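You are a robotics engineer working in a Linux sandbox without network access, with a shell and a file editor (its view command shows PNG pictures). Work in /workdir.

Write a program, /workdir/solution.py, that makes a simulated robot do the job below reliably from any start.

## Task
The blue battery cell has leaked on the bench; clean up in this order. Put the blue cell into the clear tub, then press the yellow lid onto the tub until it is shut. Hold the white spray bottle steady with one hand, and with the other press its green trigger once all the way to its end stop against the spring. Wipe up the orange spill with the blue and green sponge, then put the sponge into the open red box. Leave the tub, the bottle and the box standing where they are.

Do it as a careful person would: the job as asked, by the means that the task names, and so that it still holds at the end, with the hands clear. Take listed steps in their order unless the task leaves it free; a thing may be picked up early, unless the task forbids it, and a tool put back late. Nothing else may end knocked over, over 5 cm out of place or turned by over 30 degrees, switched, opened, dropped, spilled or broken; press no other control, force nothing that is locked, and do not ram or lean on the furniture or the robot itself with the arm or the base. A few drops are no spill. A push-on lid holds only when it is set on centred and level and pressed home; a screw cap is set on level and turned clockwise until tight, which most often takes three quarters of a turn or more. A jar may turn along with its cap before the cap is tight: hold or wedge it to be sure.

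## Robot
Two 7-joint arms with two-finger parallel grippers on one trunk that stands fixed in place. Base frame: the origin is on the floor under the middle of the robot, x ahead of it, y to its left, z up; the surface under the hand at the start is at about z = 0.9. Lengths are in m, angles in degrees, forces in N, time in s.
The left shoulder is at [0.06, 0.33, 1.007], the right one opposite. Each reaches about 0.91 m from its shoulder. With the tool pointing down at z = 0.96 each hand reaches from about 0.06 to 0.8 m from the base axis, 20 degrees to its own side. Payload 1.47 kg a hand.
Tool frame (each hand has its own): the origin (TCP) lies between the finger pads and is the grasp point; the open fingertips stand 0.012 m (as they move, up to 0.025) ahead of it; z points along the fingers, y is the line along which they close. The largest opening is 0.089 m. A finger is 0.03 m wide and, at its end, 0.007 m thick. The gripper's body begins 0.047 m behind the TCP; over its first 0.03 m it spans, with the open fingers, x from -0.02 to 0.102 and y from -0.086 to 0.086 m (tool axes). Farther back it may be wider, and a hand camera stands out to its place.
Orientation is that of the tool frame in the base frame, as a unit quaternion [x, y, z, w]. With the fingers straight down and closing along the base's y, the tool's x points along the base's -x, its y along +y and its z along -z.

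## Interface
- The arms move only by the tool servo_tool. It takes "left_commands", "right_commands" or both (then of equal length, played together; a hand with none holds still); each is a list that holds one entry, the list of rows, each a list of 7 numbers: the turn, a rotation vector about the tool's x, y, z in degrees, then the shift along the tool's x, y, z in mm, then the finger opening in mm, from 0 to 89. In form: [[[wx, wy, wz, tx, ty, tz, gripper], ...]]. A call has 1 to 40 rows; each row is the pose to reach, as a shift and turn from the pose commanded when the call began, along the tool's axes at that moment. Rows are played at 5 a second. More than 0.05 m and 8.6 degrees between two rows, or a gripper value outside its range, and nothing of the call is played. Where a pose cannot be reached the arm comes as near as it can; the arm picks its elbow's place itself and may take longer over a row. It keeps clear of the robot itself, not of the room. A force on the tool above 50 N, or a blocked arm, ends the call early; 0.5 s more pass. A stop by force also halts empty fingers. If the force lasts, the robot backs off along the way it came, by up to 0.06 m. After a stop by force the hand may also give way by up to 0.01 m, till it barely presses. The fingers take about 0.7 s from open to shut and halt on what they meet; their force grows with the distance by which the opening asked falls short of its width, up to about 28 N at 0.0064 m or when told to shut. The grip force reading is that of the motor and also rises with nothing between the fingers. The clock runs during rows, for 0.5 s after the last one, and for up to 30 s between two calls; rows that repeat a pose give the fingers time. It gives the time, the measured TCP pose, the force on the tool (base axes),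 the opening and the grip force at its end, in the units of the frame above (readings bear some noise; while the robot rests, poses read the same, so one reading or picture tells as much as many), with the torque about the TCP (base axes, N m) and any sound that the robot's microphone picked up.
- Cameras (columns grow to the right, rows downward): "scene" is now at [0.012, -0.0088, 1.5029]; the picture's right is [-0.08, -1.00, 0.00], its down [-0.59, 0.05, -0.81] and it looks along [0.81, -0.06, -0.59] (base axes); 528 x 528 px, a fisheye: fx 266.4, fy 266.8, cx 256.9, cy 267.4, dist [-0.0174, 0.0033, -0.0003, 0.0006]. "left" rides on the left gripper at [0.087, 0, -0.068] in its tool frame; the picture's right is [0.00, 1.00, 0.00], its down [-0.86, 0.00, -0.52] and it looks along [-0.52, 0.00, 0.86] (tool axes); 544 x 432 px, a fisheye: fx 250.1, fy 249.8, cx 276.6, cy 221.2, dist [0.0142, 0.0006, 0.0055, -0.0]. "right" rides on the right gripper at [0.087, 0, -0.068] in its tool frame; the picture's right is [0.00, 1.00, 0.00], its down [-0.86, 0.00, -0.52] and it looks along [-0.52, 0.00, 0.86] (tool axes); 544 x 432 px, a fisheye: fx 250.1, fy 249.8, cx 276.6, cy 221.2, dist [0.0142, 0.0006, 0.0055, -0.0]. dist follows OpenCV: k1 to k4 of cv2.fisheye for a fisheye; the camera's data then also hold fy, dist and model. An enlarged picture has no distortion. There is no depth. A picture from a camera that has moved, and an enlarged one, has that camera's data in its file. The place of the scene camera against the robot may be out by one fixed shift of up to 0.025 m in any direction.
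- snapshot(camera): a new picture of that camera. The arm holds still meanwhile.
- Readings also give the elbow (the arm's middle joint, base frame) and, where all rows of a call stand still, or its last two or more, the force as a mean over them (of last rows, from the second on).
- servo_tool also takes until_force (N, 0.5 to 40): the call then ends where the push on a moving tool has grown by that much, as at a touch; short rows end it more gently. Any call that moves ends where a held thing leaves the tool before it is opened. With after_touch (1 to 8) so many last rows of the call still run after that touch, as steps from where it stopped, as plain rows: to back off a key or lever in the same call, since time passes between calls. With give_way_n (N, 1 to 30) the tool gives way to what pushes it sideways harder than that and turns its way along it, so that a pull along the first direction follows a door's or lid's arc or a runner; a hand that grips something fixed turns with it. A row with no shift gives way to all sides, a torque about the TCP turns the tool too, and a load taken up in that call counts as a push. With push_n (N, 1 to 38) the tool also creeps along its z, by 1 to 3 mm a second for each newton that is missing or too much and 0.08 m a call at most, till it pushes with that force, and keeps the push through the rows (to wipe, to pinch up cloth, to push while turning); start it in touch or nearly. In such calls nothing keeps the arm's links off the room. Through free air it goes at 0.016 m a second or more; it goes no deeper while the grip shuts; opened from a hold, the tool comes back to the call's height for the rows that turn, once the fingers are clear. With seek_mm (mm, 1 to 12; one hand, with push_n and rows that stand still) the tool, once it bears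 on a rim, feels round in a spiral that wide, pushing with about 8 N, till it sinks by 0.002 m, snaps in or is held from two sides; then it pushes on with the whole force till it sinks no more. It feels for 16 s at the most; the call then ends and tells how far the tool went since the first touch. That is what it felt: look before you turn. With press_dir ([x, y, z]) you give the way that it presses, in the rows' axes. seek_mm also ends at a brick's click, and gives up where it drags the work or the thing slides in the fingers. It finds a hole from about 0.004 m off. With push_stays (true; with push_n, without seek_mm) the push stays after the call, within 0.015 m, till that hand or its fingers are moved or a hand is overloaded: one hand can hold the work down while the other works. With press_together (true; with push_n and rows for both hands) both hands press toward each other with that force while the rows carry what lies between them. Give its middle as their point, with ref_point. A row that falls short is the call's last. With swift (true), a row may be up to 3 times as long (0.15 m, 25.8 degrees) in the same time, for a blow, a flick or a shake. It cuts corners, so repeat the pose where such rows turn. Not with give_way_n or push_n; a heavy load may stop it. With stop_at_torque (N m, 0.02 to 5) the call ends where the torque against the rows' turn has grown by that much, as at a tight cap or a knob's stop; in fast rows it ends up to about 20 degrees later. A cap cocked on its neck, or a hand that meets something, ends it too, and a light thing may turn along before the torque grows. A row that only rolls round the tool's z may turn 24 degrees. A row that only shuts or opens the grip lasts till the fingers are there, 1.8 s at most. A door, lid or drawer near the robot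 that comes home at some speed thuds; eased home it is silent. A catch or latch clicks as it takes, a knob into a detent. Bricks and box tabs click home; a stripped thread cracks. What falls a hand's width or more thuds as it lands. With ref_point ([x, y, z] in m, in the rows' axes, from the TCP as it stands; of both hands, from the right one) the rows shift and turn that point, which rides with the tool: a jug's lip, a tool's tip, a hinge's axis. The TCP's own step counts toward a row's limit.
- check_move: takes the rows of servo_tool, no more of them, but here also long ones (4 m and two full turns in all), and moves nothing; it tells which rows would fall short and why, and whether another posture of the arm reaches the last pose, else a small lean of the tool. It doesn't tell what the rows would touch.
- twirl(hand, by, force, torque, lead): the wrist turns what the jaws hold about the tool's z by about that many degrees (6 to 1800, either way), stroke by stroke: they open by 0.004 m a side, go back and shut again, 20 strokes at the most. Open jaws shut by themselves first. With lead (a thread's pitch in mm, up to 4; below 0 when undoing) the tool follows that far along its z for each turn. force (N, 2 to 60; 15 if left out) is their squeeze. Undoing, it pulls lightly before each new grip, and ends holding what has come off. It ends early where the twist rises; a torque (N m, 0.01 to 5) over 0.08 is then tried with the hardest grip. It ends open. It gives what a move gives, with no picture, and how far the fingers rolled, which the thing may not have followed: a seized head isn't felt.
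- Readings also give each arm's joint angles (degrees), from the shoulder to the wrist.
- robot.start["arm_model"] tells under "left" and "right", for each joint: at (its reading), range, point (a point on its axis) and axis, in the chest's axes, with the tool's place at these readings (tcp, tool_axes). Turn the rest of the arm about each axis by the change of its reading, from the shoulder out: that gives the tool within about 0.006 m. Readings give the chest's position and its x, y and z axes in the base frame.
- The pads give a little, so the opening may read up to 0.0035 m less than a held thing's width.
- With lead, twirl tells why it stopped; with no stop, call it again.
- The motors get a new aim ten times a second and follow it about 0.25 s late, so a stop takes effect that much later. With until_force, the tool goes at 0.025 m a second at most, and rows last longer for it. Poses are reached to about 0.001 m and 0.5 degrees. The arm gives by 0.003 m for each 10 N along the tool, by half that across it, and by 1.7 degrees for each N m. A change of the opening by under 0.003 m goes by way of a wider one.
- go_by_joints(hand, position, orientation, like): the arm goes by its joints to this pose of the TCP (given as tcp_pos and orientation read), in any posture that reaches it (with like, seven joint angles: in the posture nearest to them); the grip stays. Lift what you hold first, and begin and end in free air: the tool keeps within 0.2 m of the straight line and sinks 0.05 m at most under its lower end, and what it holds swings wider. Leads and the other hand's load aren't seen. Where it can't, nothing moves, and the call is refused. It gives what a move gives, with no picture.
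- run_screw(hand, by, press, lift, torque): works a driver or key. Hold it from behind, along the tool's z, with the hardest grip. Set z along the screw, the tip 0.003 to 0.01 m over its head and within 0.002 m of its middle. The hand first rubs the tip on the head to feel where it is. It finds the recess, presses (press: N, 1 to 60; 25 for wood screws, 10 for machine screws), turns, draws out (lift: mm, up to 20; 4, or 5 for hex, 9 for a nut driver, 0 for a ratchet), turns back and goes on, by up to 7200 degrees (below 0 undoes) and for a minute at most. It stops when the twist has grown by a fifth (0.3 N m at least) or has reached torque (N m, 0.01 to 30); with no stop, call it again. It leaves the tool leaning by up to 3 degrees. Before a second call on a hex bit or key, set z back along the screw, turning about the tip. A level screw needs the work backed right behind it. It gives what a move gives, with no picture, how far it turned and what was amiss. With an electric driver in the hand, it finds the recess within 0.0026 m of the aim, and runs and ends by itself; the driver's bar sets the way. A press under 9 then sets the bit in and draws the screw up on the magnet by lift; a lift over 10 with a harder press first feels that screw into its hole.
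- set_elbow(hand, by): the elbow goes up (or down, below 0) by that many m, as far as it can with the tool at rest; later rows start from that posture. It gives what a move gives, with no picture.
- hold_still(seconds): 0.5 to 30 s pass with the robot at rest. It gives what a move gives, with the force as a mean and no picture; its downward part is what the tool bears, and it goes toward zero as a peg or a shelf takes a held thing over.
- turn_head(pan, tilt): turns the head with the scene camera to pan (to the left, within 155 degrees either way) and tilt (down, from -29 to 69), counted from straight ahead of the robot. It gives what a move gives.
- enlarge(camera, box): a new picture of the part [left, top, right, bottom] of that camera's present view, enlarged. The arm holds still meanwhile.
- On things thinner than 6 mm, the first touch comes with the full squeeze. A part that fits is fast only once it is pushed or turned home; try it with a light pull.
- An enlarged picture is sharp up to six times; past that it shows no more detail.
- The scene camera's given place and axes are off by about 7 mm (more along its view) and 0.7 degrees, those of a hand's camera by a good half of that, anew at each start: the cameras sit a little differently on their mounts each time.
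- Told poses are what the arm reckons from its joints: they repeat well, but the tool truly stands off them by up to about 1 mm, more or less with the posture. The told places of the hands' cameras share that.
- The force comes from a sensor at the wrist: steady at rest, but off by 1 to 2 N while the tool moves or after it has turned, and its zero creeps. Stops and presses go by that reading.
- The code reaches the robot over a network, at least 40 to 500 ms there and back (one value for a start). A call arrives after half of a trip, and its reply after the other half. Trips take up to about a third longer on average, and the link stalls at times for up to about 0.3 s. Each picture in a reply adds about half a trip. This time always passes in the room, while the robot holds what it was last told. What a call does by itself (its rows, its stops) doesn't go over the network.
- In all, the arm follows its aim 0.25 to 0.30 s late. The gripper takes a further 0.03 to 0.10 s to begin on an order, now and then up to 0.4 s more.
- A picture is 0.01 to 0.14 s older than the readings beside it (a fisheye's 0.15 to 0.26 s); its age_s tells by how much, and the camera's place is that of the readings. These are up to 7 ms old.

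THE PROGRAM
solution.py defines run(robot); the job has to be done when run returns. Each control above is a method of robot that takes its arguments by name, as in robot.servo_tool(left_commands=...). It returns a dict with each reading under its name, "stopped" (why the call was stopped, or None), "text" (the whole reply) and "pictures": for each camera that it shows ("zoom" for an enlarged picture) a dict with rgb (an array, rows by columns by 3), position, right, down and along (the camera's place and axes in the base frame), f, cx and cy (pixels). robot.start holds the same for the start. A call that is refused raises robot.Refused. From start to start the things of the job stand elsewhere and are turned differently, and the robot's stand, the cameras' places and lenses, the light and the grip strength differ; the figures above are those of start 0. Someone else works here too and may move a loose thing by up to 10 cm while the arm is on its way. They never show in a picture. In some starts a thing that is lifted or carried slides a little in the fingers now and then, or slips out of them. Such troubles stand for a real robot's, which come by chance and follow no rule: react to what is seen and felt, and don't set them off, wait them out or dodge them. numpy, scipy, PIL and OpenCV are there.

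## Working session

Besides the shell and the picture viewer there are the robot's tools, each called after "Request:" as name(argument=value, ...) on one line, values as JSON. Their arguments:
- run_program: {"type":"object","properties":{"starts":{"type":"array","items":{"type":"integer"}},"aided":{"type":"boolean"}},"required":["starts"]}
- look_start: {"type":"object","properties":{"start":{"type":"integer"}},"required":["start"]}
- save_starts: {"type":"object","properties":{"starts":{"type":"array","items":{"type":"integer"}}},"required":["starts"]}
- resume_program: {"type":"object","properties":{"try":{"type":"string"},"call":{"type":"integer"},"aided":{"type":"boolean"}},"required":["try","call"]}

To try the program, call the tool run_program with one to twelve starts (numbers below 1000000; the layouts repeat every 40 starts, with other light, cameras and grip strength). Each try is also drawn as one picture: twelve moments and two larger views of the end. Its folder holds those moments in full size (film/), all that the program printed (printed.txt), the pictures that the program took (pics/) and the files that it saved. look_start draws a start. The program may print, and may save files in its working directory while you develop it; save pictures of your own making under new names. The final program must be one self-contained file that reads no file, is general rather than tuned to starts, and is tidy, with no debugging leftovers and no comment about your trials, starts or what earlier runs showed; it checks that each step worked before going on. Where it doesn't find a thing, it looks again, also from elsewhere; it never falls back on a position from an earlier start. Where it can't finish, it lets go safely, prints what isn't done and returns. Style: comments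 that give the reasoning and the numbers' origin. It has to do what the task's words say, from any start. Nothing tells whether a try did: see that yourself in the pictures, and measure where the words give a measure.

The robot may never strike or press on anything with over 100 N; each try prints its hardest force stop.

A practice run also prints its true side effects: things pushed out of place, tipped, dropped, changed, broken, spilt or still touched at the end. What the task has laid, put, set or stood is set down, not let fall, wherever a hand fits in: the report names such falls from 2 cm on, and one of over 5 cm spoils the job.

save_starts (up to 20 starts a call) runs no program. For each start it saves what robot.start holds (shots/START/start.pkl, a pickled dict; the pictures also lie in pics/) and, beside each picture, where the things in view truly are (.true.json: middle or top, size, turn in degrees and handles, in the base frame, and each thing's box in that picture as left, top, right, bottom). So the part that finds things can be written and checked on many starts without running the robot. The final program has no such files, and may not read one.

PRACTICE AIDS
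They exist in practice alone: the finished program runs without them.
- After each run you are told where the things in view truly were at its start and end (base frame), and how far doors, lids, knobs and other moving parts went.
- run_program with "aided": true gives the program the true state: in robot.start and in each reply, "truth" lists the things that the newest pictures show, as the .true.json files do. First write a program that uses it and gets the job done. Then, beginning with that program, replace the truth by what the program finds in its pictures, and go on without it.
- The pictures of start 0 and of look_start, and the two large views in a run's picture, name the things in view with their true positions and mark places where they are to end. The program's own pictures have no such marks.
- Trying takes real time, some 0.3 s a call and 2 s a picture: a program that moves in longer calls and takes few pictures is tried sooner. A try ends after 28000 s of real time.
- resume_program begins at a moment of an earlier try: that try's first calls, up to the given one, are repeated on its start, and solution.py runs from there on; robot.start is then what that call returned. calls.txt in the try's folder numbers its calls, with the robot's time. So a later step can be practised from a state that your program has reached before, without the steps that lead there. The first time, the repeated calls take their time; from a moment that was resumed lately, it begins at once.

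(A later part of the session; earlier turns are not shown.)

```bash
cd /workdir && cat src/p52_find.py src/p54_tub.py src/p56_room.py
```

```text
# ---------------------------------------------------------------- finding the coloured things

PATCH = 112                         # side of the small pictures in which things are fitted
ON_BENCH, ANY_WAY = [0, 1, 5], [0, 1, 2, 3, 4, 5]     # what may vary: shifts along x, y, z, turns about them


def coloured(thing):
    """The middle of the thing's coloured parts and the radius that they fill."""
    points = np.vstack([solid.outline() for colour, solid in thing.parts() if colour in COLOURS])
    middle = (points.min(0) + points.max(0)) / 2
    return middle, np.linalg.norm(points - middle, axis=1).max()


class Patch:
    """The surroundings of a thing in one view, as a pinhole camera aimed at it would show them."""

    def __init__(self, view, thing):
        middle, radius = coloured(thing)
        self.p, ahead = view.p, unit(middle - view.p)
        right = unit(np.cross(view.R[:, 1], ahead))
        self.R = np.column_stack([right, np.cross(ahead, right), ahead])
        spread = np.tan(np.arcsin(min(0.85, (1.15 * radius + 0.02) / np.linalg.norm(middle - view.p))))
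        self.focal = PATCH / 2 / spread
        self.detail = view.focal[0] / self.focal      # true pixels per pixel of the patch
        ticks = (np.arange(PATCH) - PATCH / 2) / self.focal
        self.colours = sorted({colour for colour, _ in PARTS[thing.name] if colour in COLOURS})
        self.free, red, *layers = view.sample(view.p + np.dstack([*np.meshgrid(ticks, ticks), np.ones((PATCH, PATCH))]) @ self.R.T,
                                              "free", "red", *self.colours)
        if thing.name != "box":      # its open lid may hide the thing
            self.free *= 1 - cv2.dilate(red, np.ones((3, 3)))
        self.seen = np.array(layers) * self.free

    def paint(self, parts):
        """What the layers would be, given the parts' colours, solids and outlines; far parts are painted first."""
        canvas = np.zeros((2 * PATCH, 2 * PATCH), np.uint8)
        for colour, _, outline in sorted(parts, key=lambda part: -part[1].distance(self.p)):
            d = (outline - self.p) @ self.R
            corners = 2 * (d[:, :2] / np.maximum(d[:, 2:], 0.02) * self.focal + PATCH / 2) + 0.5
            cv2.fillConvexPoly(canvas, cv2.convexHull((16 * corners).round().astype(np.int32)),
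                               self.colours.index(colour) + 1 if colour in self.colours else 0, shift=4)
        return self.free * [cv2.resize((canvas == i + 1).astype(np.float32), (PATCH, PATCH)) for i in range(len(self.colours))]


def painted(thing, patches):
    parts = [(colour, solid, solid.outline()) for colour, solid in thing.parts()]
    return [patch.paint(parts) for patch in patches]


def patches_of(thing, views):
    """Patches of the views that have the thing within their 62 degrees, or nearly."""
    return [Patch(view, thing) for view in views if unit(thing.middle() - view.p) @ view.R[:, 2] > 0.4]


def match(thing, views):
    """How well the thing, so placed, agrees with the views, from 0 to 1: the overlap of its colours
    with those seen in and closely round it. A thing that hardly shows gets little."""
    patches = patches_of(thing, views)
    both = either = 0.0
    for patch, drawn in zip(patches, painted(thing, patches)):
        near = blur(drawn.max(0), 3) > 0.05
        both += patch.detail * np.minimum(drawn, patch.seen).sum()
        either += patch.detail * (np.maximum(drawn, patch.seen) * near).sum()
    return both / (either + 20 * len(views) ** 0.5)


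def fit(thing, views, freedom, blurs=(5, 3, 2, 1, 1), axes=np.eye(3)):
    """Moves the thing, within its freedom along and about the axes, till it looks as in the views:
    Gauss-Newton steps on ever less blurred pictures. What the views leave open stays as it was."""
    patches = [patch for patch in patches_of(thing, views) if patch.free.any()]
    size = coloured(thing)[1]

    def moved(by):
        step = np.zeros(6)
        step[freedom] = by
        return Thing(thing.name, thing.p + axes @ step[:3], Rotation.from_rotvec(axes @ step[3:] / size).as_matrix() @ thing.R)

    for sigma in blurs if patches else ():
        nudge = 0.012 * size * (1 + sigma)
        drawn, *nudged = (painted(moved(by), patches) for by in np.vstack([np.zeros(len(freedom)), nudge * np.eye(len(freedom))]))
        normal, pull = 20 / size ** 2 * np.eye(len(freedom)), 0.0
        for i, patch in enumerate(patches):
            for c, seen in enumerate(patch.seen):
                slopes = np.array([blur(other[i][c] - drawn[i][c], sigma).ravel() for other in nudged]) / nudge
                miss = blur(seen - drawn[i][c], sigma).ravel()
                normal, pull = normal + patch.detail * slopes @ slopes.T, pull + patch.detail * slopes @ miss
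        thing = moved(np.clip(np.linalg.solve(normal, pull), -0.3 * size, 0.3 * size))
    return thing


def resting(name):
    """The ways a thing can lie: the height of its origin over the bench, its axes, and how likely
    that way is. The first is the usual one."""
    def turns(R, period):
        return turn(2, np.arange(0, period, 30)) @ R

    ways = {"lid": [(0, [np.eye(3)]), (SHUT_HEIGHT - LID_HEIGHT, [np.eye(3)])],
            "cell": [(0.0325, [np.eye(3)]), (0.009, turns(turn(1, 90), 180))],
            "sponge": [(0.016, turns(np.eye(3), 180)), (0.016, turns(turn(0, 180), 180)),
                       (0.033, turns(turn(0, 90), 360)), (0.048, turns(turn(1, 90), 360))]}
    return [(z, R, 0.9 if i else 1.0) for i, (z, axes) in enumerate(ways.get(name, [(0, turns(np.eye(3), 360))])) for R in axes]


def freedom_of(thing):
    return [0, 1] if thing.name == "lid" or thing.name == "cell" and standing(thing) else ON_BENCH


def search(name, views, prior):
    """Tries the thing, lying in every way, with each of its parts on each patch of that part's
    colour. prior(places) tells how likely places are. Gives the best fit and its match."""
    colours, centres = zip(*[(colour, solid.centre) for colour, solid in PARTS[name] if colour in COLOURS])
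    z, axes, usual = (np.array(column) for column in zip(*resting(name)))
    offsets = np.array(centres) @ np.swapaxes(axes, 1, 2)
    guesses = {}
    for view in views:
        for colour in set(colours):
            way, part = (index.astype(int) for index in grid(range(len(z)), np.nonzero(np.array(colours) == colour)[0]))
            for ray in view.blobs(colour):
                places = view.p + ray * ((BENCH + z[way] + offsets[way, part, 2] - view.p[2]) / ray[2])[:, None] - offsets[way, part]
                weight = prior(places) * usual[way]
                # A quick vote first: in how many views do the parts' middles fall on their colours?
                votes = weight * sum(other.sample((places + offsets[way, k])[None], colours[k])[0][0]
                                     for k in range(len(colours)) for other in views)
                for i in np.argsort(-votes)[:16]:
                    if votes[i] > 0:
                        guesses.setdefault((*(places[i] / 0.012).round(), way[i]), (Thing(name, places[i], axes[way[i]]), weight[i]))
    for keep, blurs in ((8, (7, 5, 3)), (3, (5, 3, 2, 1, 1)), (1, ())):
        likely = sorted(guesses.values(), key=lambda guess: -match(guess[0], views) * guess[1])[:keep]
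        guesses = {i: (fit(thing, views, freedom_of(thing), blurs), weight) for i, (thing, weight) in enumerate(likely)}
    return (guesses[0][0], match(guesses[0][0], views)) if guesses else (None, 0.0)

# ---------------------------------------------------------------- finding the tub

# The tub has no colour of its own, but three level circles show: radius, height, and weight.
# They are its rim, its label's upper edge and its foot.
TUB_CIRCLES = [(0.048, TUB_HEIGHT, 1.0), (0.047, 0.070, 0.3), (0.0428, 0.003, 1.0)]


def unrest(views, places, step):
    """The spread of the brightness within a tub's breadth of each place, as a share of its mean."""
    total, shown = 0.0, 0.05
    for view in views:
        grey, free = view.sample(places, "grey", "free")
        area, mean, square = (cv2.blur(free * grey ** power, (int(0.1 / step),) * 2) for power in range(3))
        total, shown = total + area * np.sqrt(np.abs(square * area - mean ** 2)) / (mean + 0.05 * area + 1e-3), shown + area
    return total / shown


def find_tub(views, middle, half, step, prior):
    """The place within a square where edges run best along the tub's circles, and the share of
    the circles that they cover. Doubled angles make an edge count whichever side is brighter.
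    The tub is faint, so strong contrasts speak against a place, and one that is burnt out tells nothing."""
    places = sheet(at_height(middle, BENCH), half + 0.055, step)
    offsets = sheet(np.zeros(3), 0.055, step)
    twice = 2 * np.radians(azimuth(offsets))
    score, shown = 0.0, 0.0
    for radius, z, weight in TUB_CIRCLES:
        band = np.exp(-0.5 * ((np.linalg.norm(offsets, axis=-1) - radius) / (0.0005 + 0.7 * step)) ** 2)
        cosine = sine = seen = 0.0
        for view in views:
            grey, edge, free, tint = view.sample(places + z * UP, "grey", "edge", "free", "tint")
            slopes = np.gradient(blur(grey, max(0.8, 0.001 / step)))
            angle, edge = 2 * np.arctan2(slopes[1], slopes[0]), edge * free * (blur(tint, 0.002 / step) < 0.15)
            cosine, sine = cosine + edge * np.cos(angle), sine + edge * np.sin(angle)
            seen += np.where(grey < 0.98 * view.layers["grey"].max(), free, edge)
        band *= weight / band.sum()
        score += cv2.filter2D(cosine, -1, band * np.cos(twice)) + cv2.filter2D(sine, -1, band * np.sin(twice))
        shown += cv2.filter2D(seen, -1, band)
    score /= np.maximum(shown, 0.6 * len(views) * sum(weight for *_, weight in TUB_CIRCLES))
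    score -= 0.7 * unrest(views, places + TUB_HEIGHT / 2 * UP, step)
    best = np.unravel_index(np.where(np.abs(places - middle)[..., :2].max(-1) <= half, (score + 0.1) * prior(places), -1).argmax(), score.shape)
    return Thing("tub", places[best], np.eye(3)), float(score[best])

# ---------------------------------------------------------------- the bench, its fixtures and the spill

def edge_points(views):
    """Places of the edges that three pictures from nearby viewpoints show. Each pixel of the first
    is tried at all distances from 0.2 to 2 m, a pixel of parallax apart, against the other two.
    Also gives the places where lines of sight pass through the bench's plane to something lower."""
    for view in views:
        view.layers["detail"] = np.tanh(8 * (blur(view.layers["grey"], 0.7) - blur(view.layers["grey"], 3)))
    own = views[0].layers
    rows, columns = own["grey"].shape
    rays = views[0].rays(np.dstack(np.meshgrid(np.arange(0, columns, 2), np.arange(0, rows, 2))))
    step, misses = 0.06, []
    for nearness in np.arange(0.5, 5, step):
        seen, free = np.swapaxes([view.sample(views[0].p + rays / nearness, "detail", "free") for view in views[1:]], 0, 1)
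        miss = sum(blur(np.abs(other - own["detail"][::2, ::2]), 1.5) * shown for other, shown in zip(seen, free > 0.5))
        # One witness counts for less than two, and what both have hidden might match, too.
        misses.append(np.choose((free > 0.5).sum(0), [0.55, np.minimum(2 * miss + 0.1, 0.55), miss]))
    misses = np.array(misses)
    best = misses[1:-1].argmin(0) + 1
    before, least, after = (np.take_along_axis(misses, best[None] + k, 0)[0] for k in (-1, 0, 1))
    rival = np.where(np.abs(np.arange(len(misses))[:, None, None] - best) > 2, misses, 9).min(0)
    sure = (least < 0.6 * rival) & (own["free"][::2, ::2] > 0.5)
    # A match counts where its neighbours agree, and only on the edge itself, not in its halo.
    agree = sum(np.roll(sure, k, (0, 1)) & (np.abs(np.roll(best, k, (0, 1)) - best) < 2) for k in zip(*np.mgrid[-2:3, -2:3].reshape(2, -1)))
    slope = np.hypot(*np.gradient(blur(own["grey"], 1)))
    sure &= (agree > 12) & (slope > np.maximum(0.015, 0.6 * cv2.dilate(slope, np.ones((7, 7)))))[::2, ::2]
    nearness = 0.5 + step * (best + (before - after) / (2 * np.maximum(before, after) - 2 * least + 1e-6))
    # The distance is unsure by 15 mm at 1 m, growing with its square. Taking the far end of that
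    # sinks marks on the bench into it.
    distance = 1 / nearness[sure, None]
    points = views[0].p + rays[sure] * (distance + 0.015 * distance ** 2)
    down = rays[sure][points[:, 2] < BENCH - 0.12]
    return points[distance[:, 0] < 0.9], views[0].p + down * (BENCH - views[0].p[2]) / down[:, 2:]


class Fixtures:
    """Whatever else stands about, as columns under the points seen on it, in a grid of 1 cm."""
    LOW, CELLS = np.array([-0.3, -1.3, BENCH - 0.04]), np.array([160, 260, 64])

    def __init__(self, points, things):
        self.points = points[points[:, 2] > BENCH + 0.012]
        for thing in things:      # what was seen in a thing of the job, or within 2 cm of it, is that thing
            for solid in thing.solids():
                self.points = self.points[Solid(solid.centre, solid.axes, solid.half, solid.corner).distance(self.points) > 0.02]
        count = np.histogramdd(100 * (self.points - self.LOW), [np.arange(n + 1) for n in self.CELLS])[0]
        filled = (count > 0) & (27 * ndimage.uniform_filter(count, 3) > 9.5)      # lone points are mismatches
        filled = np.maximum.accumulate(filled[..., ::-1], -1)[..., ::-1]
        self.field = ndimage.distance_transform_edt(~filled, 0.01) if filled.any() else np.ones(self.CELLS)

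    def distance(self, P):
        cells = 100 * (P.reshape(-1, 3) - self.LOW) - 0.5
        return ndimage.map_coordinates(self.field, cells.T, order=1, mode="nearest").reshape(P.shape[:-1])


def edge_contrast(views, lines, out, apart):
    """How much brighter it is just inside each line of points than outside. A camera beyond the
    line also sees the bench's side, whose lower edge misleads, so it counts for little."""
    steps = shown = 0.0
    for view in views:
        (inner, free), (outer, also) = (view.sample(lines + side * apart * out, "grey", "free") for side in (-1, 1))
        weight = free * also * np.where(((view.p - lines) * out).sum(-1) < 0, 1.0, 0.25)
        steps += (weight * np.clip(np.log((inner + 0.1) / (outer + 0.1)), -0.1, 0.3)).sum(-1)
        shown += weight.sum(-1)
    return steps / np.maximum(shown, 0.25 * len(views) * lines.shape[-2])


def find_bench(views, points, gaps):
    """The rectangle round the points, and short of the gaps, whose sides stand out best against the darker floor."""
    def side(az):
        out, along = heading(az), heading(az + 90)
        depths = (points @ out).max() + np.arange(0.01, 0.8, 0.005)
        span = np.linspace((points @ along).min() - 0.1, (points @ along).max() + 0.1, 60)
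        contrast = edge_contrast(views, depths[:, None, None] * out + span[:, None] * along + BENCH * UP, out, 0.005)
        contrast -= 0.001 * np.searchsorted(np.sort(gaps[(gaps @ along > span[0]) & (gaps @ along < span[-1]) & (gaps @ out > depths[0])] @ out), depths)
        best = (contrast + 0.1 * depths).argmax()      # a row of dark things on the bench looks like an edge, too
        return contrast[best], depths[best]

    yaw = max(np.arange(0, 90, 0.5), key=lambda yaw: sum(side(yaw + az)[0] ** 2 for az in (0, 90, 180, 270)))
    high, low = np.reshape([side(yaw + az)[1] for az in (0, 90, 180, 270)], (2, 2))
    return Bench(turn(2, yaw)[:2, :2] @ (high - low) / 2, yaw, (high + low) / 2)


def refine_edge(bench, view, p):
    """Shifts the bench so that its edge nearest to p lies where this close view shows it, if it does."""
    out, shifts = bench.outward(p), np.arange(-0.025, 0.025, 0.001)
    line = at_height(p, BENCH) + bench.inside(p) * out + np.linspace(-0.14, 0.14, 57)[:, None] * np.cross(UP, out)
    contrast = edge_contrast([view], line + shifts[:, None, None] * out, out, 0.002)
    if contrast.max() > 0.1:
        bench.p = bench.p + np.median(shifts[contrast > 0.9 * contrast.max()]) * out


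def find_spill(views, middle, half, step):
    """The points of a square on the bench that are orange in most of the views that show them.
    Gaps of 12 mm are filled, since a glare may lie on the liquid."""
    places = sheet(at_height(middle, BENCH), half, step)
    orange, free = np.swapaxes([view.sample(places, "orange", "free") for view in views], 0, 1)
    wet = (orange * free).sum(0) > 0.45 * np.maximum(free.sum(0), 0.5 * len(views))
    return places, ndimage.binary_fill_holes(wet | ndimage.binary_closing(wet, iterations=round(0.006 / step)))
```

```bash
cd /workdir && cat src/p60_job.py src/p62_survey.py
```

```text
# ---------------------------------------------------------------- looking, going, picking, putting

CAMERA = np.array([0.087, 0.0, -0.068])     # a hand's camera in its tool axes
OPEN = 0.089
# The least match that counts as a find: about two thirds of what each thing gets in plain sight.
ENOUGH = {"box": 0.55, "lid": 0.55, "sponge": 0.5, "bottle": 0.42, "cell": 0.4, "tub": 0.24}


class Things(dict):
    def __missing__(self, name):
        raise Trouble(f"the {name} has not been found")


class Job:
    """What the robot knows of the bench, and the moves that all steps share."""

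    def __init__(self, robot):
        self.rig = Rig(robot)
        self.plan = Planner(self.rig)
        self.mount = {hand: np.zeros(3) for hand in HANDS}
        self.things, self.bench, self.spill = Things(), None, None
        self.lost = set()      # things that have slipped away or are not where they were
        self.rounds, self.low_side = 0, 0.0
        self.sprayed, self.bottle_home, self.holds_tried = False, None, []
        self.held = dict.fromkeys(HANDS)      # per hand: the thing, in tool axes
        self.rest = {}
        # Till the bench has been seen, the hands stay over anything as tall as the bottle.
        self.plan.obstacles["bench"] = [block((0.2, 2), 2, (0, BENCH + 0.28))]

    def note(self, thing):
        self.things[thing.name] = thing
        self.plan.obstacles[thing.name] = thing.solids()
        self.lost.discard(thing.name)

    def load(self, hand):
        return self.held[hand].filling() if self.held[hand] else NO_LOAD

    def holder(self, name):
        return next((hand for hand in HANDS if self.held[hand] and self.held[hand].name == name), None)

    def holds(self, hand):
        """The cell and the lid keep the fingers apart; the sponge, which gives, shows as 3 to 5 N of grip force."""
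        name = self.held[hand].name
        low, high = {"cell": (0.012, 0.024), "lid": (0.004, 0.013), "sponge": (0.008, 0.065)}[name]
        return low < self.rig.width(hand) < high and self.rig.state[hand + "_finger_force"] > 1.0

    def check_hold(self, hand):
        if not self.holds(hand):
            raise Trouble(f"the {self.held[hand].name} is not in the fingers")

    def back_off(self, hand):
        """Takes a hand 6 cm up or back, whichever way has more room, unless it is in the open."""
        arm, (p, R) = self.rig.arms[hand], self.rig.pose(hand)
        ways = unit([UP, -R[:, 2], UP - R[:, 2], UP + unit(arm.shoulder - p)])
        steps = p + np.array([0, 0.02, 0.04, 0.06])[:, None, None] * ways
        room = self.plan.hand_room(steps, np.broadcast_to(R, steps.shape + (3,)), self.rig.opening[hand], self.load(hand))
        if room[0, 0] < 0.03:
            score = np.minimum(room, 0.04).sum(0) - (arm.spare_reach(steps[-1], R) < 0) * 0.03
            self.rig.glide(hand, steps[-1, score.argmax()], until_force=12)

    def swing(self, hand, goal):
        """Goes to a posture on the joints' straight line; tells whether the arm kept to it. The tool
        goes by rows, since over a distance go_by_joints may pick quite another posture. Rows let
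        the elbow drift, so it is put right on the spot before it is 5 cm off or short of room."""
        rig, plan, arm = self.rig, self.plan, self.rig.arms[hand]
        line = np.linspace(rig.joints(hand), goal, int(np.abs(goal - rig.joints(hand)).max() / 5) + 2)[1:]
        other = plan.standing(OTHER[hand])
        while len(line):
            q, count = rig.joints(hand), 0
            for meant in line:
                q = arm.follow(q, *arm.pose(meant))[0]
                room, wanted = plan.arm_room(hand, np.array([q, meant]), other)
                if count and (plan.apart(hand, q, meant) > 0.05 or room < min(wanted, 0.02) - 0.005 or arm.slack(q) < 3):
                    break
                count += 1
            rig.move(hand, *zip(*arm.pose(line[:count])), speed=0.24)
            meant, line = line[count - 1], line[count:]
            if plan.apart(hand, rig.joints(hand), meant) > 0.02:
                rig.settle(hand, meant)
            if plan.apart(hand, rig.joints(hand), meant) > 0.06 or np.linalg.norm(rig.pose(hand)[0] - arm.pose(meant)[0]) > 0.01:
                rig.aim[hand] = rig.pose(hand)
                return False
        return True

    def go(self, hand, found, what):
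        """Goes to the last posture of the first of the found runs to which there is a way; gives
        that run's candidate. Where the arm strays from the way, it is planned anew from there."""
        for _, candidate, postures in found:
            for _ in range(3):
                way = self.plan.way(hand, postures[-1], self.load(hand), self.bench, [run[0] for *_, run in self.parking(hand)])
                if way is None:
                    break
                if all(self.swing(hand, q) for q in way):
                    return candidate
        raise Trouble(f"the {hand} hand finds no way {what}")

    def parking(self, hand):
        """Postures of an arm drawn back to its own side, out of the other's way."""
        if not self.rest.get(hand):
            side = 1 if hand == "left" else -1
            x, y, az = grid((0.16, 0.22, 0.28), (0.38, 0.44, 0.50), (-30, 0, 30, 60))
            places = np.column_stack([x, side * y, 0 * x + BENCH + 0.42])
            self.rest[hand] = self.plan.reach(hand, [(places, tool(side * az))], OPEN, 3 * (x - y), other=None)
        return self.rest[hand]

    def park(self, hand):
        if not any(self.plan.apart(hand, self.rig.joints(hand), postures[0]) < 0.06 for _, _, postures in self.parking(hand)):
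            self.go(hand, self.parking(hand), "to its parking place")

    def alone(self, hand, poses, opening, cost=0.0, keep=1, **options):
        """Plans for one arm as if the other were parked."""
        other = self.plan.body(OTHER[hand], first(self.parking(OTHER[hand]), "parking place")[2][0], OPEN)
        return self.plan.reach(hand, poses, opening, cost, other=np.concatenate(other), keep=keep, **options)

    def nearer(self, p):
        return min(HANDS, key=lambda hand: np.linalg.norm(p - self.rig.arms[hand].shoulder))

    def view(self, hand):
        """A picture of a hand's camera. Pictures are a quarter of a second old, hence the pause."""
        self.rig.call("hold_still", seconds=0.5)
        picture = self.rig.call("snapshot", camera=hand)["pictures"][hand]
        (p, R), other = self.rig.pose(hand), OTHER[hand]
        return View(picture, (p, R), self.mount[hand]).without(
            *self.plan.body(other, self.rig.joints(other), self.rig.width(other)), *self.plan.body(hand, self.rig.joints(hand), OPEN)[:2],
            placed(np.vstack([sight_spheres(self.rig.width(hand)), self.load(hand) + (0, 0, 0, 0.008)]), p, R))

    def viewpoints(self, hand, target, name, slant, unlike):
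        """Tool poses that set the camera 0.22 m from a point of the named thing, their costs, and the
        room that the hand needs. The point lies 20 degrees off the tool's z, or as far from a load;
        the fingers begin at 45. The view should have that slant and differ from those in unlike."""
        az, lean, roll = grid(np.arange(0, 360, 30), (1, 20, 35, 50, 65), np.arange(0, 360, 30))
        sight, load = tool(az, lean, roll), self.load(hand)
        aside = np.degrees(np.arctan2(CAMERA[0] - load[:, 0] - load[:, 3], load[:, 2] - CAMERA[2]))
        R = sight @ turn(1, np.clip(aside.min(initial=40) - 20, -8, 20))
        line = target - np.linspace(0.03, 0.22, 8)[:, None] * sight[:, None, :, 2]
        hidden = self.plan.room(np.concatenate([line, np.full(line.shape[:2] + (1,), 0.015)], -1),
                                ("bench",) if name == "box" else ("bench", name)) < 0
        cost = ((lean - slant) / 30) ** 2 + 4.0 * hidden
        if name == "bottle":      # from behind, its white head hides the green parts
            cost += 6 * np.maximum(0, heading(az) @ self.things[name].R[:, 0] - 0.3)
        for view in unlike:
            cost += 6 * np.maximum(0, sight[:, :, 2] @ unit(target - view.p) - 0.65)
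        # An empty hand gets room to open there.
        return [(line[:, -1] - R @ CAMERA, R)], cost, load if self.held[hand] else hand_spheres(OPEN)[:20] + (0, 0, 0, 0.008)

    def face(self, hand, target, name="", slant=0, unlike=()):
        """A close view of a point, by this hand unless the other one gets a clearly better one."""
        def price(h):
            poses, cost, load = self.viewpoints(h, target, name, slant, unlike)
            return cheapest(self.alone(h, poses, self.rig.opening[h], cost, load=load))

        own = price(hand)
        if own > 2 and price(OTHER[hand]) < own - 1.5:
            hand = OTHER[hand]
        poses, cost, load = self.viewpoints(hand, target, name, slant, unlike)
        self.park(OTHER[hand])
        self.go(hand, self.plan.reach(hand, poses, self.rig.opening[hand], cost, load), "to a viewpoint")
        return self.view(hand)

    def unmixed(self, name, views):
        """The views less the other things, which may hide the named one or share its colours."""
        others = [self.things[other].filling(0.006) for other in FILLING if other != name and other in self.plan.obstacles]
        return [view.without(*others) for view in views]

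    def find(self, name, views, middle, radius, likely=lambda places: 1.0):
        """Notes a thing if the views show it within that radius, on the bench and not inside
        anything else; tells whether they do."""
        def prior(places):
            free = np.linalg.norm((places - middle)[..., :2], axis=-1) < radius
            if self.bench:
                probes = np.concatenate([places + 0.012 * UP, 0 * places[..., :1]], -1)[..., None, :]
                free &= (self.bench.inside(places) > -0.01) & (self.plan.room(probes, ("bench", "fixtures", "cell", name)) > 0.004)
            return free * likely(places)

        views = self.unmixed(name, views)
        thing, quality = find_tub(views, middle, radius, 0.001 if radius < 0.2 else 0.003, prior) if name == "tub" else search(name, views, prior)
        if quality > ENOUGH[name]:
            self.note(thing)
            self.plan.obstacles["fixtures"] = [Fixtures(old.points, [thing]) for old in self.plan.obstacles.get("fixtures", ())]
        return quality > ENOUGH[name]

    def spot(self, name, view):
        """Whether a close view shows a thing within 2 cm of where it was; if so, its place is corrected."""
        before = self.things[name]
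        if name == "tub":
            return self.find(name, [view], before.p, 0.02)
        views = self.unmixed(name, [view])
        thing = fit(before, views, freedom_of(before))
        if match(thing, views) < ENOUGH[name] or np.linalg.norm(thing.p - before.p) > 0.02:
            return False
        if name in ("box", "bottle"):      # one view leaves their places open, so the last three count
            views += before.views[:2]
            thing = fit(thing, views, ON_BENCH)
            thing.views = views
        self.note(thing)
        return True

    def inspect(self, name, hand=None, slant=0, unlike=()):
        """Looks at a thing from close by, and gives the picture that shows it. Someone may have moved
        it by up to 10 cm; but a new place counts only if two views from different sides agree on it."""
        vain = []
        for _ in range(4):
            target = self.things[name].middle()
            view = self.face(hand or self.nearer(target), target, name, max(slant, 25 * len(vain[:1])), [*unlike, *vain])
            if self.spot(name, view):
                return view
            vain.append(view)
            if len(vain) > 1 and self.find(name, vain[-2:], target, 0.125):
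                vain = []
        self.lost.add(name)
        raise Trouble(f"the {name} is not where it was")

    def approach(self, hand, name, runs, opening, skip):
        """runs(thing) offers runs of poses at a thing, and their costs. Goes to the last pose of
        the best and looks once more from there, since someone may have moved the thing meanwhile;
        gives the run as that look corrects it. If the thing does not show where it was, it is
        inspected anew; if it then turns out to have stayed, it was only hidden."""
        stayed = False
        for _ in range(4):
            self.park(OTHER[hand])
            before = self.things[name]
            poses, cost = runs(before)
            i = self.go(hand, self.plan.reach(hand, poses, opening, cost, self.load(hand), skip), f"to the {name}")
            if not self.spot(name, self.view(hand)) and not stayed:
                self.inspect(name, hand, 50 if name == "bottle" else 20)
                stayed = np.linalg.norm(self.things[name].p - before.p) < 0.01
            elif np.trace(before.R.T @ self.things[name].R) > 2.95:      # turned by under 13 degrees
                return [(p[i], R[i]) for p, R in runs(self.things[name])[0]]
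        raise Trouble(f"the {name} does not stay put")

    def take(self, hand, name, squeeze):
        """Shuts the fingers on a thing and notes how it lies in the hand."""
        thing, (p, R) = self.things[name], self.rig.pose(hand)
        self.rig.fingers(hand, squeeze)
        self.held[hand] = Thing(name, R.T @ (thing.p - p), R.T @ thing.R)
        del self.plan.obstacles[name]

    def let_go(self, hand, opening):
        """Opens the fingers and notes the thing where they leave it."""
        held, (p, R) = self.held[hand], self.rig.pose(hand)
        self.rig.fingers(hand, opening)
        self.held[hand] = None
        self.note(Thing(held.name, p + R @ held.p, R @ held.R))

    def lower(self, hand, p, force=2.0, beyond=0.006):
        """Goes straight down to where the hand or its load should touch; tells whether it did.
        A touch more than 15 mm too early is a mishap."""
        self.rig.move(hand, p + 0.015 * UP, until_force=6, rest=1)
        return bool(self.rig.glide(hand, p - beyond * UP, speed=0.012, until_force=force))


def first(found, what):
    if not found:
        raise Trouble(f"there is no {what}")
    return found[0]


def cheapest(found):
    return found[0][0] if found else np.inf


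def holding(held, p, R):
    """Tool poses that bring a held thing, given in tool axes, to the poses p, R."""
    R = R @ held.R.T
    return p - R @ held.p, R

# ---------------------------------------------------------------- looking over the bench

def scan(job, hand, cameras, R, cost):
    """Takes a hand's camera to the best of these places and gives three pictures from there,
    7 cm apart in a triangle, so that an edge of any direction shows its distance."""
    places, corners = cameras - R @ CAMERA, ring(0.04, 0, 3)
    found = job.plan.reach(hand, [(places + corner, R) for corner in corners], job.rig.opening[hand], cost, job.load(hand))
    i = job.go(hand, found, "to a lookout")
    views = [job.view(hand)]
    for corner in corners[1::-1]:
        job.rig.move(hand, (places[i] + corner, R[i]))
        views.append(job.view(hand))
    return views


def near_lookout(job, hand, drift):
    """Fingers down, half a metre over the near edge: this shows the near half of the bench."""
    x, y, az = grid((0.28, 0.22, 0.16), (0.3, 0.36), (0, -15, 15))
    cameras = np.column_stack([x, y * (1 if hand == "left" else -1), 0 * x + BENCH + 0.5]) + drift
    return scan(job, hand, cameras, tool(az), np.abs(az) / 30 + 5 * (y - x))


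def far_lookout(job, hand, middle):
    """Camera on top and as far out as the arm goes, to one side of the middle: the far half."""
    ahead, aside, tilt, az = grid(np.arange(-0.3, 0.11, 0.05), (0.28, 0.2, 0.1), (30, 40, 50), (0, -20, 20))
    way = azimuth(middle)
    cameras = at_height(middle, BENCH + 0.48) + ahead[:, None] * heading(way) + aside[:, None] * heading(way + (90 if hand == "left" else -90))
    return scan(job, hand, cameras, tool(way + az, tilt, 180), tilt / 40 + np.abs(az) / 40 - 8 * (ahead + aside))


def look_round(job):
    """Each hand's pictures from its near and its far lookout. Every further round looks from
    places 8 cm off in a new direction, so what was hidden may show."""
    drift = 0.08 * heading(140 * job.rounds) * (job.rounds > 0)
    job.rounds += 1
    views = {hand: near_lookout(job, hand, drift) for hand in sorted(HANDS, key=lambda h: -abs(job.rig.pose(h)[0][1]))}
    if job.bench is None:
        find_things(job, ("box", "lid", "sponge"), [own[0] for own in views.values()])
    middle = np.mean([thing.p for thing in job.things.values()] or [(0.55, 0, BENCH)], 0) + drift
    for hand in sorted(HANDS, key=lambda h: np.linalg.norm(middle - job.rig.arms[h].shoulder)):
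        views[hand] += far_lookout(job, hand, middle)
    return views


def find_things(job, names, views):
    """Notes those of the named things that show anywhere in the views. The things of one job lie
    together, so a place 0.8 m from the others counts half; that rules out look-alikes in the room."""
    for name in names:
        middle = np.mean([thing.p for thing in job.things.values()] or [(0.55, 0, BENCH)], 0)
        job.find(name, views, middle, 1.0, lambda places: 1 / (1 + ((places - middle) ** 2).sum(-1) / 0.8 ** 2))


def map_fixtures(job, own):
    """Notes what else stands in the way, from each hand's views. Gives the gaps in the bench's plane."""
    triples = [views[k:k + 3] for views in own.values() for k in (0, 3)]
    points, gaps = map(np.vstack, zip(*[edge_points(triple[k:] + triple[:k]) for triple in triples for k in range(3)]))
    for arm in job.rig.arms.values():      # what was seen over an arm's foot is the arm
        points = points[np.linalg.norm((points - arm.shoulder)[:, :2], axis=1) > 0.085]
    job.plan.obstacles["fixtures"] = [Fixtures(points, job.things.values())]
    return gaps


def survey(job):
    """Finds the bench, the things, the spill, and everything else that stands in the way."""
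    for hand in HANDS:
        job.rig.fingers(hand, OPEN)
    own = look_round(job)
    for hand, views in own.items():
        error = mount_error(views)
        job.mount[hand] = job.mount[hand] + error
        for view in views:
            view.p = view.p + view.tool[1] @ error
    views = [view for views in own.values() for view in views[::3]]
    job.things, job.bench, job.plan.obstacles = Things(), None, {"bench": job.plan.obstacles["bench"]}
    find_things(job, ("box", "lid", "sponge"), views)
    job.bench = find_bench(views, np.array([job.things[name].p for name in ("box", "lid", *job.things)]), map_fixtures(job, own))
    job.plan.obstacles["bench"] = job.bench.solids()
    find_things(job, ("sponge", "bottle", "cell", "tub"), views)
    places, wet = find_spill(views, job.bench.p, 0.8, 0.004)
    patches, _ = ndimage.label(wet & (job.bench.inside(places) > 0))
    sizes = np.bincount(patches[patches > 0], minlength=1)
    missing = [name for name in PARTS if name not in job.things] + ["spill"] * int(sizes.max() < 20)
    if missing:
        raise Trouble("not found: " + ", ".join(missing))
    job.spill = places[patches == sizes.argmax()]
```

```bash
cd /workdir && cat src/p70_carry.py src/p71_drag.py
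```

```text
# ---------------------------------------------------------------- carrying the cell and the sponge

HOME = {"cell": "tub", "sponge": "box"}


def by_thickness(held):
    return held.name == "sponge" and abs(held.R[1, 2]) > 0.7


def openings(held):
    """Openings to approach, to hold and to let go. The sponge is soft, and is squeezed to about half."""
    if held.name == "sponge":
        return (0.070, 0.014, 0.044) if by_thickness(held) else (0.086, 0.038, 0.076)
    return (0.060, 0.0, 0.028) if held.name == "cell" else (0.030, 0.0, 0.030)


def standing(cell):
    return abs(cell.R[2, 2]) > 0.7


def grips(thing):
    """Costs and tool poses, in the thing's axes, that take it across its width from above. Leaning
    fingers reach farther, and so does a lying thing that is taken by one end."""
    upright = thing.name == "cell" and standing(thing)
    along = heading(azimuth(thing.R[:, 2] if thing.name == "cell" and not upright else thing.R[:, 0]))
    kinds = [(0, 0, 0), (20, 180, 0), (35, 180, 0), (50, 180, 0)]
    if thing.name == "sponge":
        kinds += [(20, 0, 0.03), (35, 0, 0.03), (35, 180, 0.03), (55, 180, 0.03)]
    elif not upright:
        kinds += [(0, 0, 0.018), (20, 180, 0.018), (35, 180, 0.018), (50, 180, 0.018)]
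    for lean, roll, back in kinds:
        R = tool(azimuth(along), lean, roll)
        # The pads' middle is 12 mm ahead of the TCP and 12 mm from the tips, which are 30 mm wide.
        lowest = BENCH + (0.003 if thing.name == "cell" else 0.009) - 0.012 * R[2, 2] + 0.015 * abs(R[2, 0])
        pads = at_height(thing.p - back * along, thing.p[2] + 0.014 if upright else max(lowest, thing.p[2]))
        yield lean / 60 + 20 * back, (thing.R.T @ (pads - 0.012 * R[:, 2] - thing.p), thing.R.T @ R)


def grasp_runs(thing, grip):
    """The grasp, and the pose 7 cm back from it, halfway between upward and along the fingers."""
    if thing.name == "cell" and standing(thing):
        side, askew = np.arange(0, 360, 15), 0
    else:
        side, askew = grid((0, 180), (0, -10, 10, -20, 20))      # the fingers straighten a thing that lies askew
    axes = thing.turned(side + askew)
    p, R = thing.p + axes @ grip[0], axes @ grip[1]
    return [(p, R), (p + 0.07 * unit(UP - R[..., 2]), R)], np.abs(askew) / 10


def on_floor(held, R, shift, gap):
    """TCP places, from the foot of the tub or box, that leave the held thing that gap over its floor."""
    filling = placed(FILLING[held.name], 0 * shift, R @ held.R)
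    return shift - R @ held.p + (FLOOR + gap - (filling[..., 2] - filling[..., 3]).min(-1))[:, None] * UP


def cell_spots(held):
    """The cell in the tub: tool places and axes, gaps and costs. The fingers are too short to lay
    it flat on the floor, so one that was taken lying is set on its end at a slant, and keels over."""
    yaw, pitch, x, gap = grid(np.arange(0, 360, 15), np.arange(0, 360, 15), (0, -0.012, 0.012, -0.024, 0.024), (0, 0.008, 0.016, 0.024))
    R = turn(2, yaw) @ turn(1, pitch) @ turn(2, 90 - azimuth(held.R[1])) @ held.R.T
    fall = gap + 0.024 * np.abs(np.cos(np.radians(pitch))) * (pitch % 180 > 0)
    cost = np.where((R[:, 2, 2] < -0.3) & (fall < 0.04), np.abs(x) / 0.04 + np.interp(fall, (0, 0.018, 0.04), (0, 2, 7)), np.inf)
    return on_floor(held, R, x[:, None] * heading(yaw), gap), R, gap, cost


def settling(p, R):
    """For poses of the sponge in the box's axes: how high its middle comes to rest when it tips
    about its lowest corner, and how far it would then lie beyond the walls, 144 x 94 mm apart."""
    rows, half = np.arange(len(p)), SPONGE_HALF
    face = (np.abs(R[:, 2]) / half * (1.3, 1.0, 0.8)).argmax(1)      # when in doubt, the worse face
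    normal = R[rows, :, face] * np.sign(R[rows, 2, face])[:, None]
    tip = Rotation.from_rotvec(unit(np.cross(normal, UP) + 1e-9) * np.arccos(np.clip(normal[:, 2:], -1, 1))).as_matrix()
    corners = p[:, None] + (balls((-1, 1), (-1, 1), (-1, 1), 0)[:, :3] * half) @ np.swapaxes(R, 1, 2)
    pivot = corners[rows, corners[..., 2].argmin(1)][:, None]
    lying = pivot + (corners - pivot) @ np.swapaxes(tip, 1, 2)
    return FLOOR + half[face], (np.abs(lying[..., :2]) - (0.072, 0.047)).max((1, 2))


def best_of_each(cost, kind, count):
    """Indices of the few cheapest of each kind, cheapest first."""
    order = np.lexsort((cost, kind))
    order = order[np.arange(len(order)) - np.searchsorted(kind[order], kind[order]) < count]
    return order[np.argsort(cost[order])]


def sponge_spots(job, hand, held):
    """The same for the sponge, in the box's axes. Room is short between the walls, the open lid
    and the end of the arm's reach, so random poses are bred for wide margins and for a sponge
    that sinks little and ends under the rim."""
    box, arm, random = job.things["box"], job.rig.arms[hand], np.random.default_rng(0)
    count = 30000
    lean = random.normal(0, (12, 35, 15), (count, 3)) + random.integers(4, size=(count, 3)) * (90, 0, 180)
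    R = turn(2, lean[:, 2]) @ turn(1, lean[:, 1]) @ turn(0, lean[:, 0]) @ held.R.T
    R[:count // 3] = Rotation.random(count // 3, random).as_matrix()
    low, high = np.array([(-0.045, 0.045), (-0.025, 0.025), (0, 0.03)]).T      # its place, and the gap under it
    spot = random.uniform(low, high, (count, 3)) * random.random((count, 1))
    for step in (0.2, 0.15, 0.1, 0.07, 0.05, 0.03, 0.02, 0.0):
        p = on_floor(held, R, spot * (1, 1, 0), spot[:, 2])
        over = box.p + p @ box.R.T + (0.072 - spot[:, 2:]) * UP
        margin = np.where(R[:, 2, 2] < 0, arm.spare_reach(over, box.R @ R) + 0.004, -1)
        some = np.argsort(margin < -0.03, kind="stable")[:5000]
        p, R, spot, margin = p[some], R[some], spot[some], margin[some]
        for rise in (0, 0.02, 0.045):
            margin = np.minimum(margin, job.plan.hand_room(
                box.p + p @ box.R.T + rise * UP, box.R @ R, openings(held)[2], held.filling(), ("bench", "sponge")))
        middle = p + R @ held.p
        rest, beyond = settling(middle, R @ held.R)
        sink = middle[:, 2] - rest
        cost = (np.interp(sink, (0, 0.017, 0.04, 0.1), (0, 0.7, 3, 30)) + 500 * np.maximum(0, middle[:, 2] - 0.065)
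                + np.interp(margin, (-1, 0.002, 0.008), (1000, 2.5, 0)) + np.interp(np.abs(R[:, 2, 1]), (0.15, 0.35, 0.6), (0, 2, 10))
                + np.maximum(np.interp(rest, (0.019, 0.033, 0.048), (0, 0.8, 6)), np.interp(beyond, (-0.002, 0.02), (0, 5))))
        best = best_of_each(cost, (4 * R[:, :, 2]).round() @ (1, 9, 81) + 999 * (R[:, :2, 0] > 0) @ (1, 2), 12)[:200]
        result = p[best], R[best], spot[best, 2], np.where((margin[best] > 0.002) & (sink[best] < 0.041), cost[best], np.inf)
        parents = np.concatenate([best, random.choice(best, 2000)])
        noise = random.normal(0, step, (len(parents), 6))
        noise[:len(best)] = 0
        R = Rotation.from_rotvec(noise[:, :3]).as_matrix() @ R[parents]
        spot = np.clip(spot[parents] + 0.05 * noise[:, 3:], low, high)
    return result


def face_down(held):
    """The sponge's axes when it lies flat under the fingers, whichever face is up."""
    return turn(0, 0 if held.R[2, 2] < 0 else 180)


def stow_runs(job, hand, held):
    """For a place of the tub or box: the poses that set the held thing in, and those over its rim."""
    p, R, gap, cost = cell_spots(held) if held.name == "cell" else sponge_spots(job, hand, held)

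    def runs(home):
        low, axes = home.p + p @ home.R.T, home.R @ R
        return [(low, axes), (low + (home.middle()[2] - BENCH + 0.012 - gap)[:, None] * UP, axes)], cost
    return runs


def in_hand(name, grip):
    return Thing(name, -grip[1].T @ grip[0], grip[1].T)


def grasp_cost(job, hand, thing, grip):
    poses, cost = grasp_runs(thing, grip)
    return cheapest(job.alone(hand, poses, openings(in_hand(thing.name, grip))[0], cost, skip=(thing.name, "bench")))


def stow_cost(job, hand, held):
    poses, cost = stow_runs(job, hand, held)(job.things[HOME[held.name]])
    return cheapest(job.alone(hand, poses, openings(held)[2], cost, load=held.filling(), skip=(held.name, "bench")))


def choose_grip(job, name, errand):
    """The hand and grip that take a thing best and also serve for what is to be done with it, if there are any."""
    options = []
    for hand in HANDS:
        for cost, grip in grips(job.things[name]):
            cost += grasp_cost(job, hand, job.things[name], grip)
            if np.isfinite(cost):
                options.append((cost + errand(hand, in_hand(name, grip)), hand, grip))
    cost, *choice = min(options, key=lambda option: option[0], default=[np.inf])
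    return choice if np.isfinite(cost) else None


def pick(job, name, hand, grip):
    wide, squeeze, _ = openings(in_hand(name, grip))
    job.rig.fingers(hand, wide)
    (p, R), (over, _) = job.approach(hand, name, lambda thing: grasp_runs(thing, grip), wide, (name, "bench"))
    job.rig.move(hand, (over, R), p + 0.7 * (over - p))
    job.rig.move(hand, p, until_force=6)
    job.take(hand, name, squeeze)
    job.rig.move(hand, over, speed=0.1)
    job.check_hold(hand)


def set_down(job, hand, suits=lambda thing: True):
    """Sets the held thing on a free spot of the bench, the way up that it was taken; the sponge,
    which may have changed hands, goes on the face that is turned away from the fingers."""
    held, level = job.held[hand], job.things[job.held[hand].name]
    if held.name == "sponge":
        face = (np.abs(held.R[2]) / SPONGE_HALF).argmax()
        level = Thing("sponge", (BENCH + SPONGE_HALF[face]) * UP, Rotation.align_vectors(-UP, held.R[2] * np.eye(3)[face])[0].as_matrix())
    x, y, yaw = grid(np.arange(0.2, 0.7, 0.05), np.arange(-0.6, 0.61, 0.05), np.arange(0, 360, 45))
    places, axes = np.column_stack([x, y, 0 * x + level.p[2]]), level.turned(yaw)
    room = job.plan.room(np.column_stack([places, 0 * x])[:, None], ("bench",))
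    cost = np.where((room > 0.08) & (job.bench.inside(places) > 0.025), 5 * np.hypot(x - 0.45, y)
                    + np.interp(np.minimum(room, job.bench.inside(places)), (0, 0.08, 0.15), (6, 1, 0)), np.inf)
    p, R = holding(held, places, axes)
    job.park(OTHER[hand])
    runs = job.plan.reach(hand, [(p, R), (p + 0.06 * UP, R)], openings(held)[0],
                          cost, job.load(hand), () if held.name == "lid" else ("bench",), keep=60)
    i = job.go(hand, (run for run in runs if suits(Thing(held.name, places[run[1]], axes[run[1]]))), "to a free spot")
    job.lower(hand, p[i], beyond=0.012)
    job.let_go(hand, openings(held)[0])
    job.note(Thing(held.name, places[i], axes[i]))
    job.back_off(hand)


def stow(job, hand):
    """Sets the cell into the tub or the sponge into the box."""
    held = job.held[hand]
    release = openings(held)[2]
    (p, R), (over, _) = job.approach(hand, HOME[held.name], stow_runs(job, hand, held), release, ("bench",))
    job.check_hold(hand)
    job.rig.move(hand, (over, R))
    job.lower(hand, p, beyond=0.008)
    if job.rig.pose(hand)[0][2] > max(BENCH + 0.065 - (R @ held.p)[2], p[2] + 0.003):      # it could sink by over 45 mm
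        job.rig.move(hand, over, speed=0.08)
        raise Trouble(f"the {held.name} does not go down into the {HOME[held.name]}")
    # On the way up the fingers open as wide as there is room, lest the thing stay wedged between them.
    places, widths = np.linspace(job.rig.aim[hand][0], over, 12), np.arange(release, OPEN, 0.004)
    free = np.array([job.plan.hand_room(places, R, width, skip=(held.name,)) > 0.004 for width in widths[1:]])
    widths = np.minimum.accumulate(widths[free.cumprod(0).sum(0)][::-1])[::-1]
    job.let_go(hand, widths[0])
    job.rig.rows({hand: [(place, R, width) for place, width in zip(places, widths)]}, until_force=15)


def cell_in_tub(job):
    x, y, z = job.things["cell"].p - job.things["tub"].p
    return z < 0.045 and np.hypot(x, y) < 0.042


def tub_the_cell(job):
    """A grip that cannot reach into the tub comes last: the cell is then set down halfway and taken anew."""
    job.inspect("tub")
    for _ in range(3):
        if not job.holder("cell"):
            if cell_in_tub(job):
                return
            choice = choose_grip(job, "cell", lambda hand, held: min(stow_cost(job, hand, held), 12.0))
            if not choice:
                raise Trouble("there is no way to take the cell")
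            pick(job, "cell", *choice)
        hand = job.holder("cell")
        if np.isfinite(stow_cost(job, hand, job.held[hand])):
            stow(job, hand)
            if not job.spot("cell", job.view(hand)):      # from straight above a standing cell shows no blue
                job.inspect("cell", hand, 20)
        else:
            takers = [(cost + stow_cost(job, h, in_hand("cell", grip)), h, grip) for h in HANDS for cost, grip in grips(job.things["cell"])]
            _, taker, grip = min(takers, key=lambda taker: taker[0])
            set_down(job, hand, lambda cell: grasp_cost(job, taker, cell, grip) < 2.0)
    if job.holder("cell") or not cell_in_tub(job):
        raise Trouble("the cell is not in the tub")

# ---------------------------------------------------------------- dragging the lid or the sponge

# Half the width of each, the height of its top, and the press that makes it follow the fingertips.
FLAT = {"lid": (LID_RADIUS, LID_HEIGHT, 10.0), "sponge": (0.05, 2 * SPONGE_HALF[2], 3.0)}


def fingertips_on(point):
    """Shut fingers on a point, with costs; where they lean, it is their lower corner that presses."""
    az, lean, roll = grid(np.arange(0, 360, 20), (0, 20, 35, 50, 65), (0, 180))
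    R = tool(az, lean, roll)
    corner = -0.015 * np.sign(R[:, 2, 0].round(6))[:, None] * R[:, :, 0]
    return point - tip_ahead(0.0) * R[:, :, 2] - corner, R, lean


def drag_runs(thing, goal):
    """The lid lags by up to a fifth of the way, so the fingers start behind its middle. It lags least under a corner."""
    shift = goal - thing.p
    p, R, lean = fingertips_on(at_height(thing.p - 0.1 * shift * (thing.name == "lid"), BENCH + FLAT[thing.name][1]))
    return [(p, R), (p + shift, R), (p + shift + 0.05 * UP, R), (p + 0.05 * UP, R)], np.abs(lean - 25) / 40


def drag(job, hand, name, goal):
    rig = job.rig
    rig.fingers(hand, 0.0)
    (start, R), (end, _), (above, _), (over, _) = job.approach(hand, name, lambda thing: drag_runs(thing, goal), 0.0, (name, "bench"))
    rig.move(hand, (over, R))
    if not job.lower(hand, start, force=1.5):
        raise Trouble(f"the fingertips did not meet the {name}")
    press = dict(push_n=FLAT[name][2], press_dir=(-R[2]).tolist())
    rig.move(hand, rig.aim[hand][0], rest=3, **press)
    rig.move(hand, at_height(end, rig.aim[hand][0][2]), speed=0.06, **press)
    rig.move(hand, above, rest=2)
    rig.aim[hand] = rig.pose(hand)      # the press has shifted the pose from which rows count
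    job.note(Thing(name, goal, job.things[name].R))


def elbow_room(job, name, places):
    """How much room a flat thing would have round it at these places."""
    probes = np.concatenate([places[..., :2], 0 * places[..., :2] + (BENCH + 0.008, FLAT[name][0])], -1)
    return job.plan.room(probes[..., None, :], ("bench", name))


def drag_toward(job, name, goals, cost):
    """Drags a thing one leg, of 25 cm at most, along the best way to any of the goals. Tight
    places and the spill make a way count as longer."""
    thing = job.things[name]
    spots = sheet(thing.p, 0.72, 0.06).reshape(-1, 3)
    nodes = np.vstack([thing.p, goals, spots[(job.bench.inside(spots) > 0.05) & (spots[:, 0] < thing.p[0] + 0.1)]])
    length = np.linalg.norm(nodes[:, None] - nodes, axis=-1)
    a, b = np.nonzero((length > 0.005) & (length < 0.25))
    line = np.linspace(nodes[a], nodes[b], 10)
    room = elbow_room(job, name, line)
    wet = np.linalg.norm((line - job.spill.mean(0))[..., :2], axis=-1) < FLAT[name][0] + 0.035
    free = room.min(0) > np.where(a == 0, np.minimum(room[0] - 0.003, 0.005), 0.005)
    graph = np.zeros_like(length)
    graph[a, b] = free * (0.1 + length[a, b] * (1 + 4 * wet + 2 * np.clip(1 - room / 0.05, 0, 1)).mean(0))
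    for _ in range(40):
        total, before = dijkstra(graph, indices=0, return_predecessors=True)
        stop = 1 + (total[1:len(goals) + 1] + cost).argmin()
        if not np.isfinite(total[stop]):
            break
        while before[stop]:
            stop = before[stop]
        poses, price = drag_runs(thing, nodes[stop])
        price, hand = min((cheapest(job.alone(h, poses, 0.0, price, skip=(name, "bench"))), h) for h in HANDS)
        if np.isfinite(price):
            return drag(job, hand, name, nodes[stop])
        graph[0, stop] = 0
    raise Trouble(f"there is no way to drag the {name}")


def fetch_sponge(job, errand):
    """Takes the sponge; if the open fingers have no room round it, it is first dragged into the open."""
    for _ in range(3):
        job.inspect("sponge")
        choice = choose_grip(job, "sponge", errand)
        if choice:
            return pick(job, "sponge", *choice)
        goals = sheet(job.things["sponge"].p, 0.2, 0.04).reshape(-1, 3)
        goals = goals[job.bench.inside(goals) > 0.07]
        far = np.min([np.linalg.norm(goals - arm.shoulder, axis=1) for arm in job.rig.arms.values()], 0)
        drag_toward(job, "sponge", goals, 10 * np.maximum(0, 0.045 - elbow_room(job, "sponge", goals)) + np.maximum(0, far - 0.6))
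    raise Trouble("there is no way to take the sponge")
```

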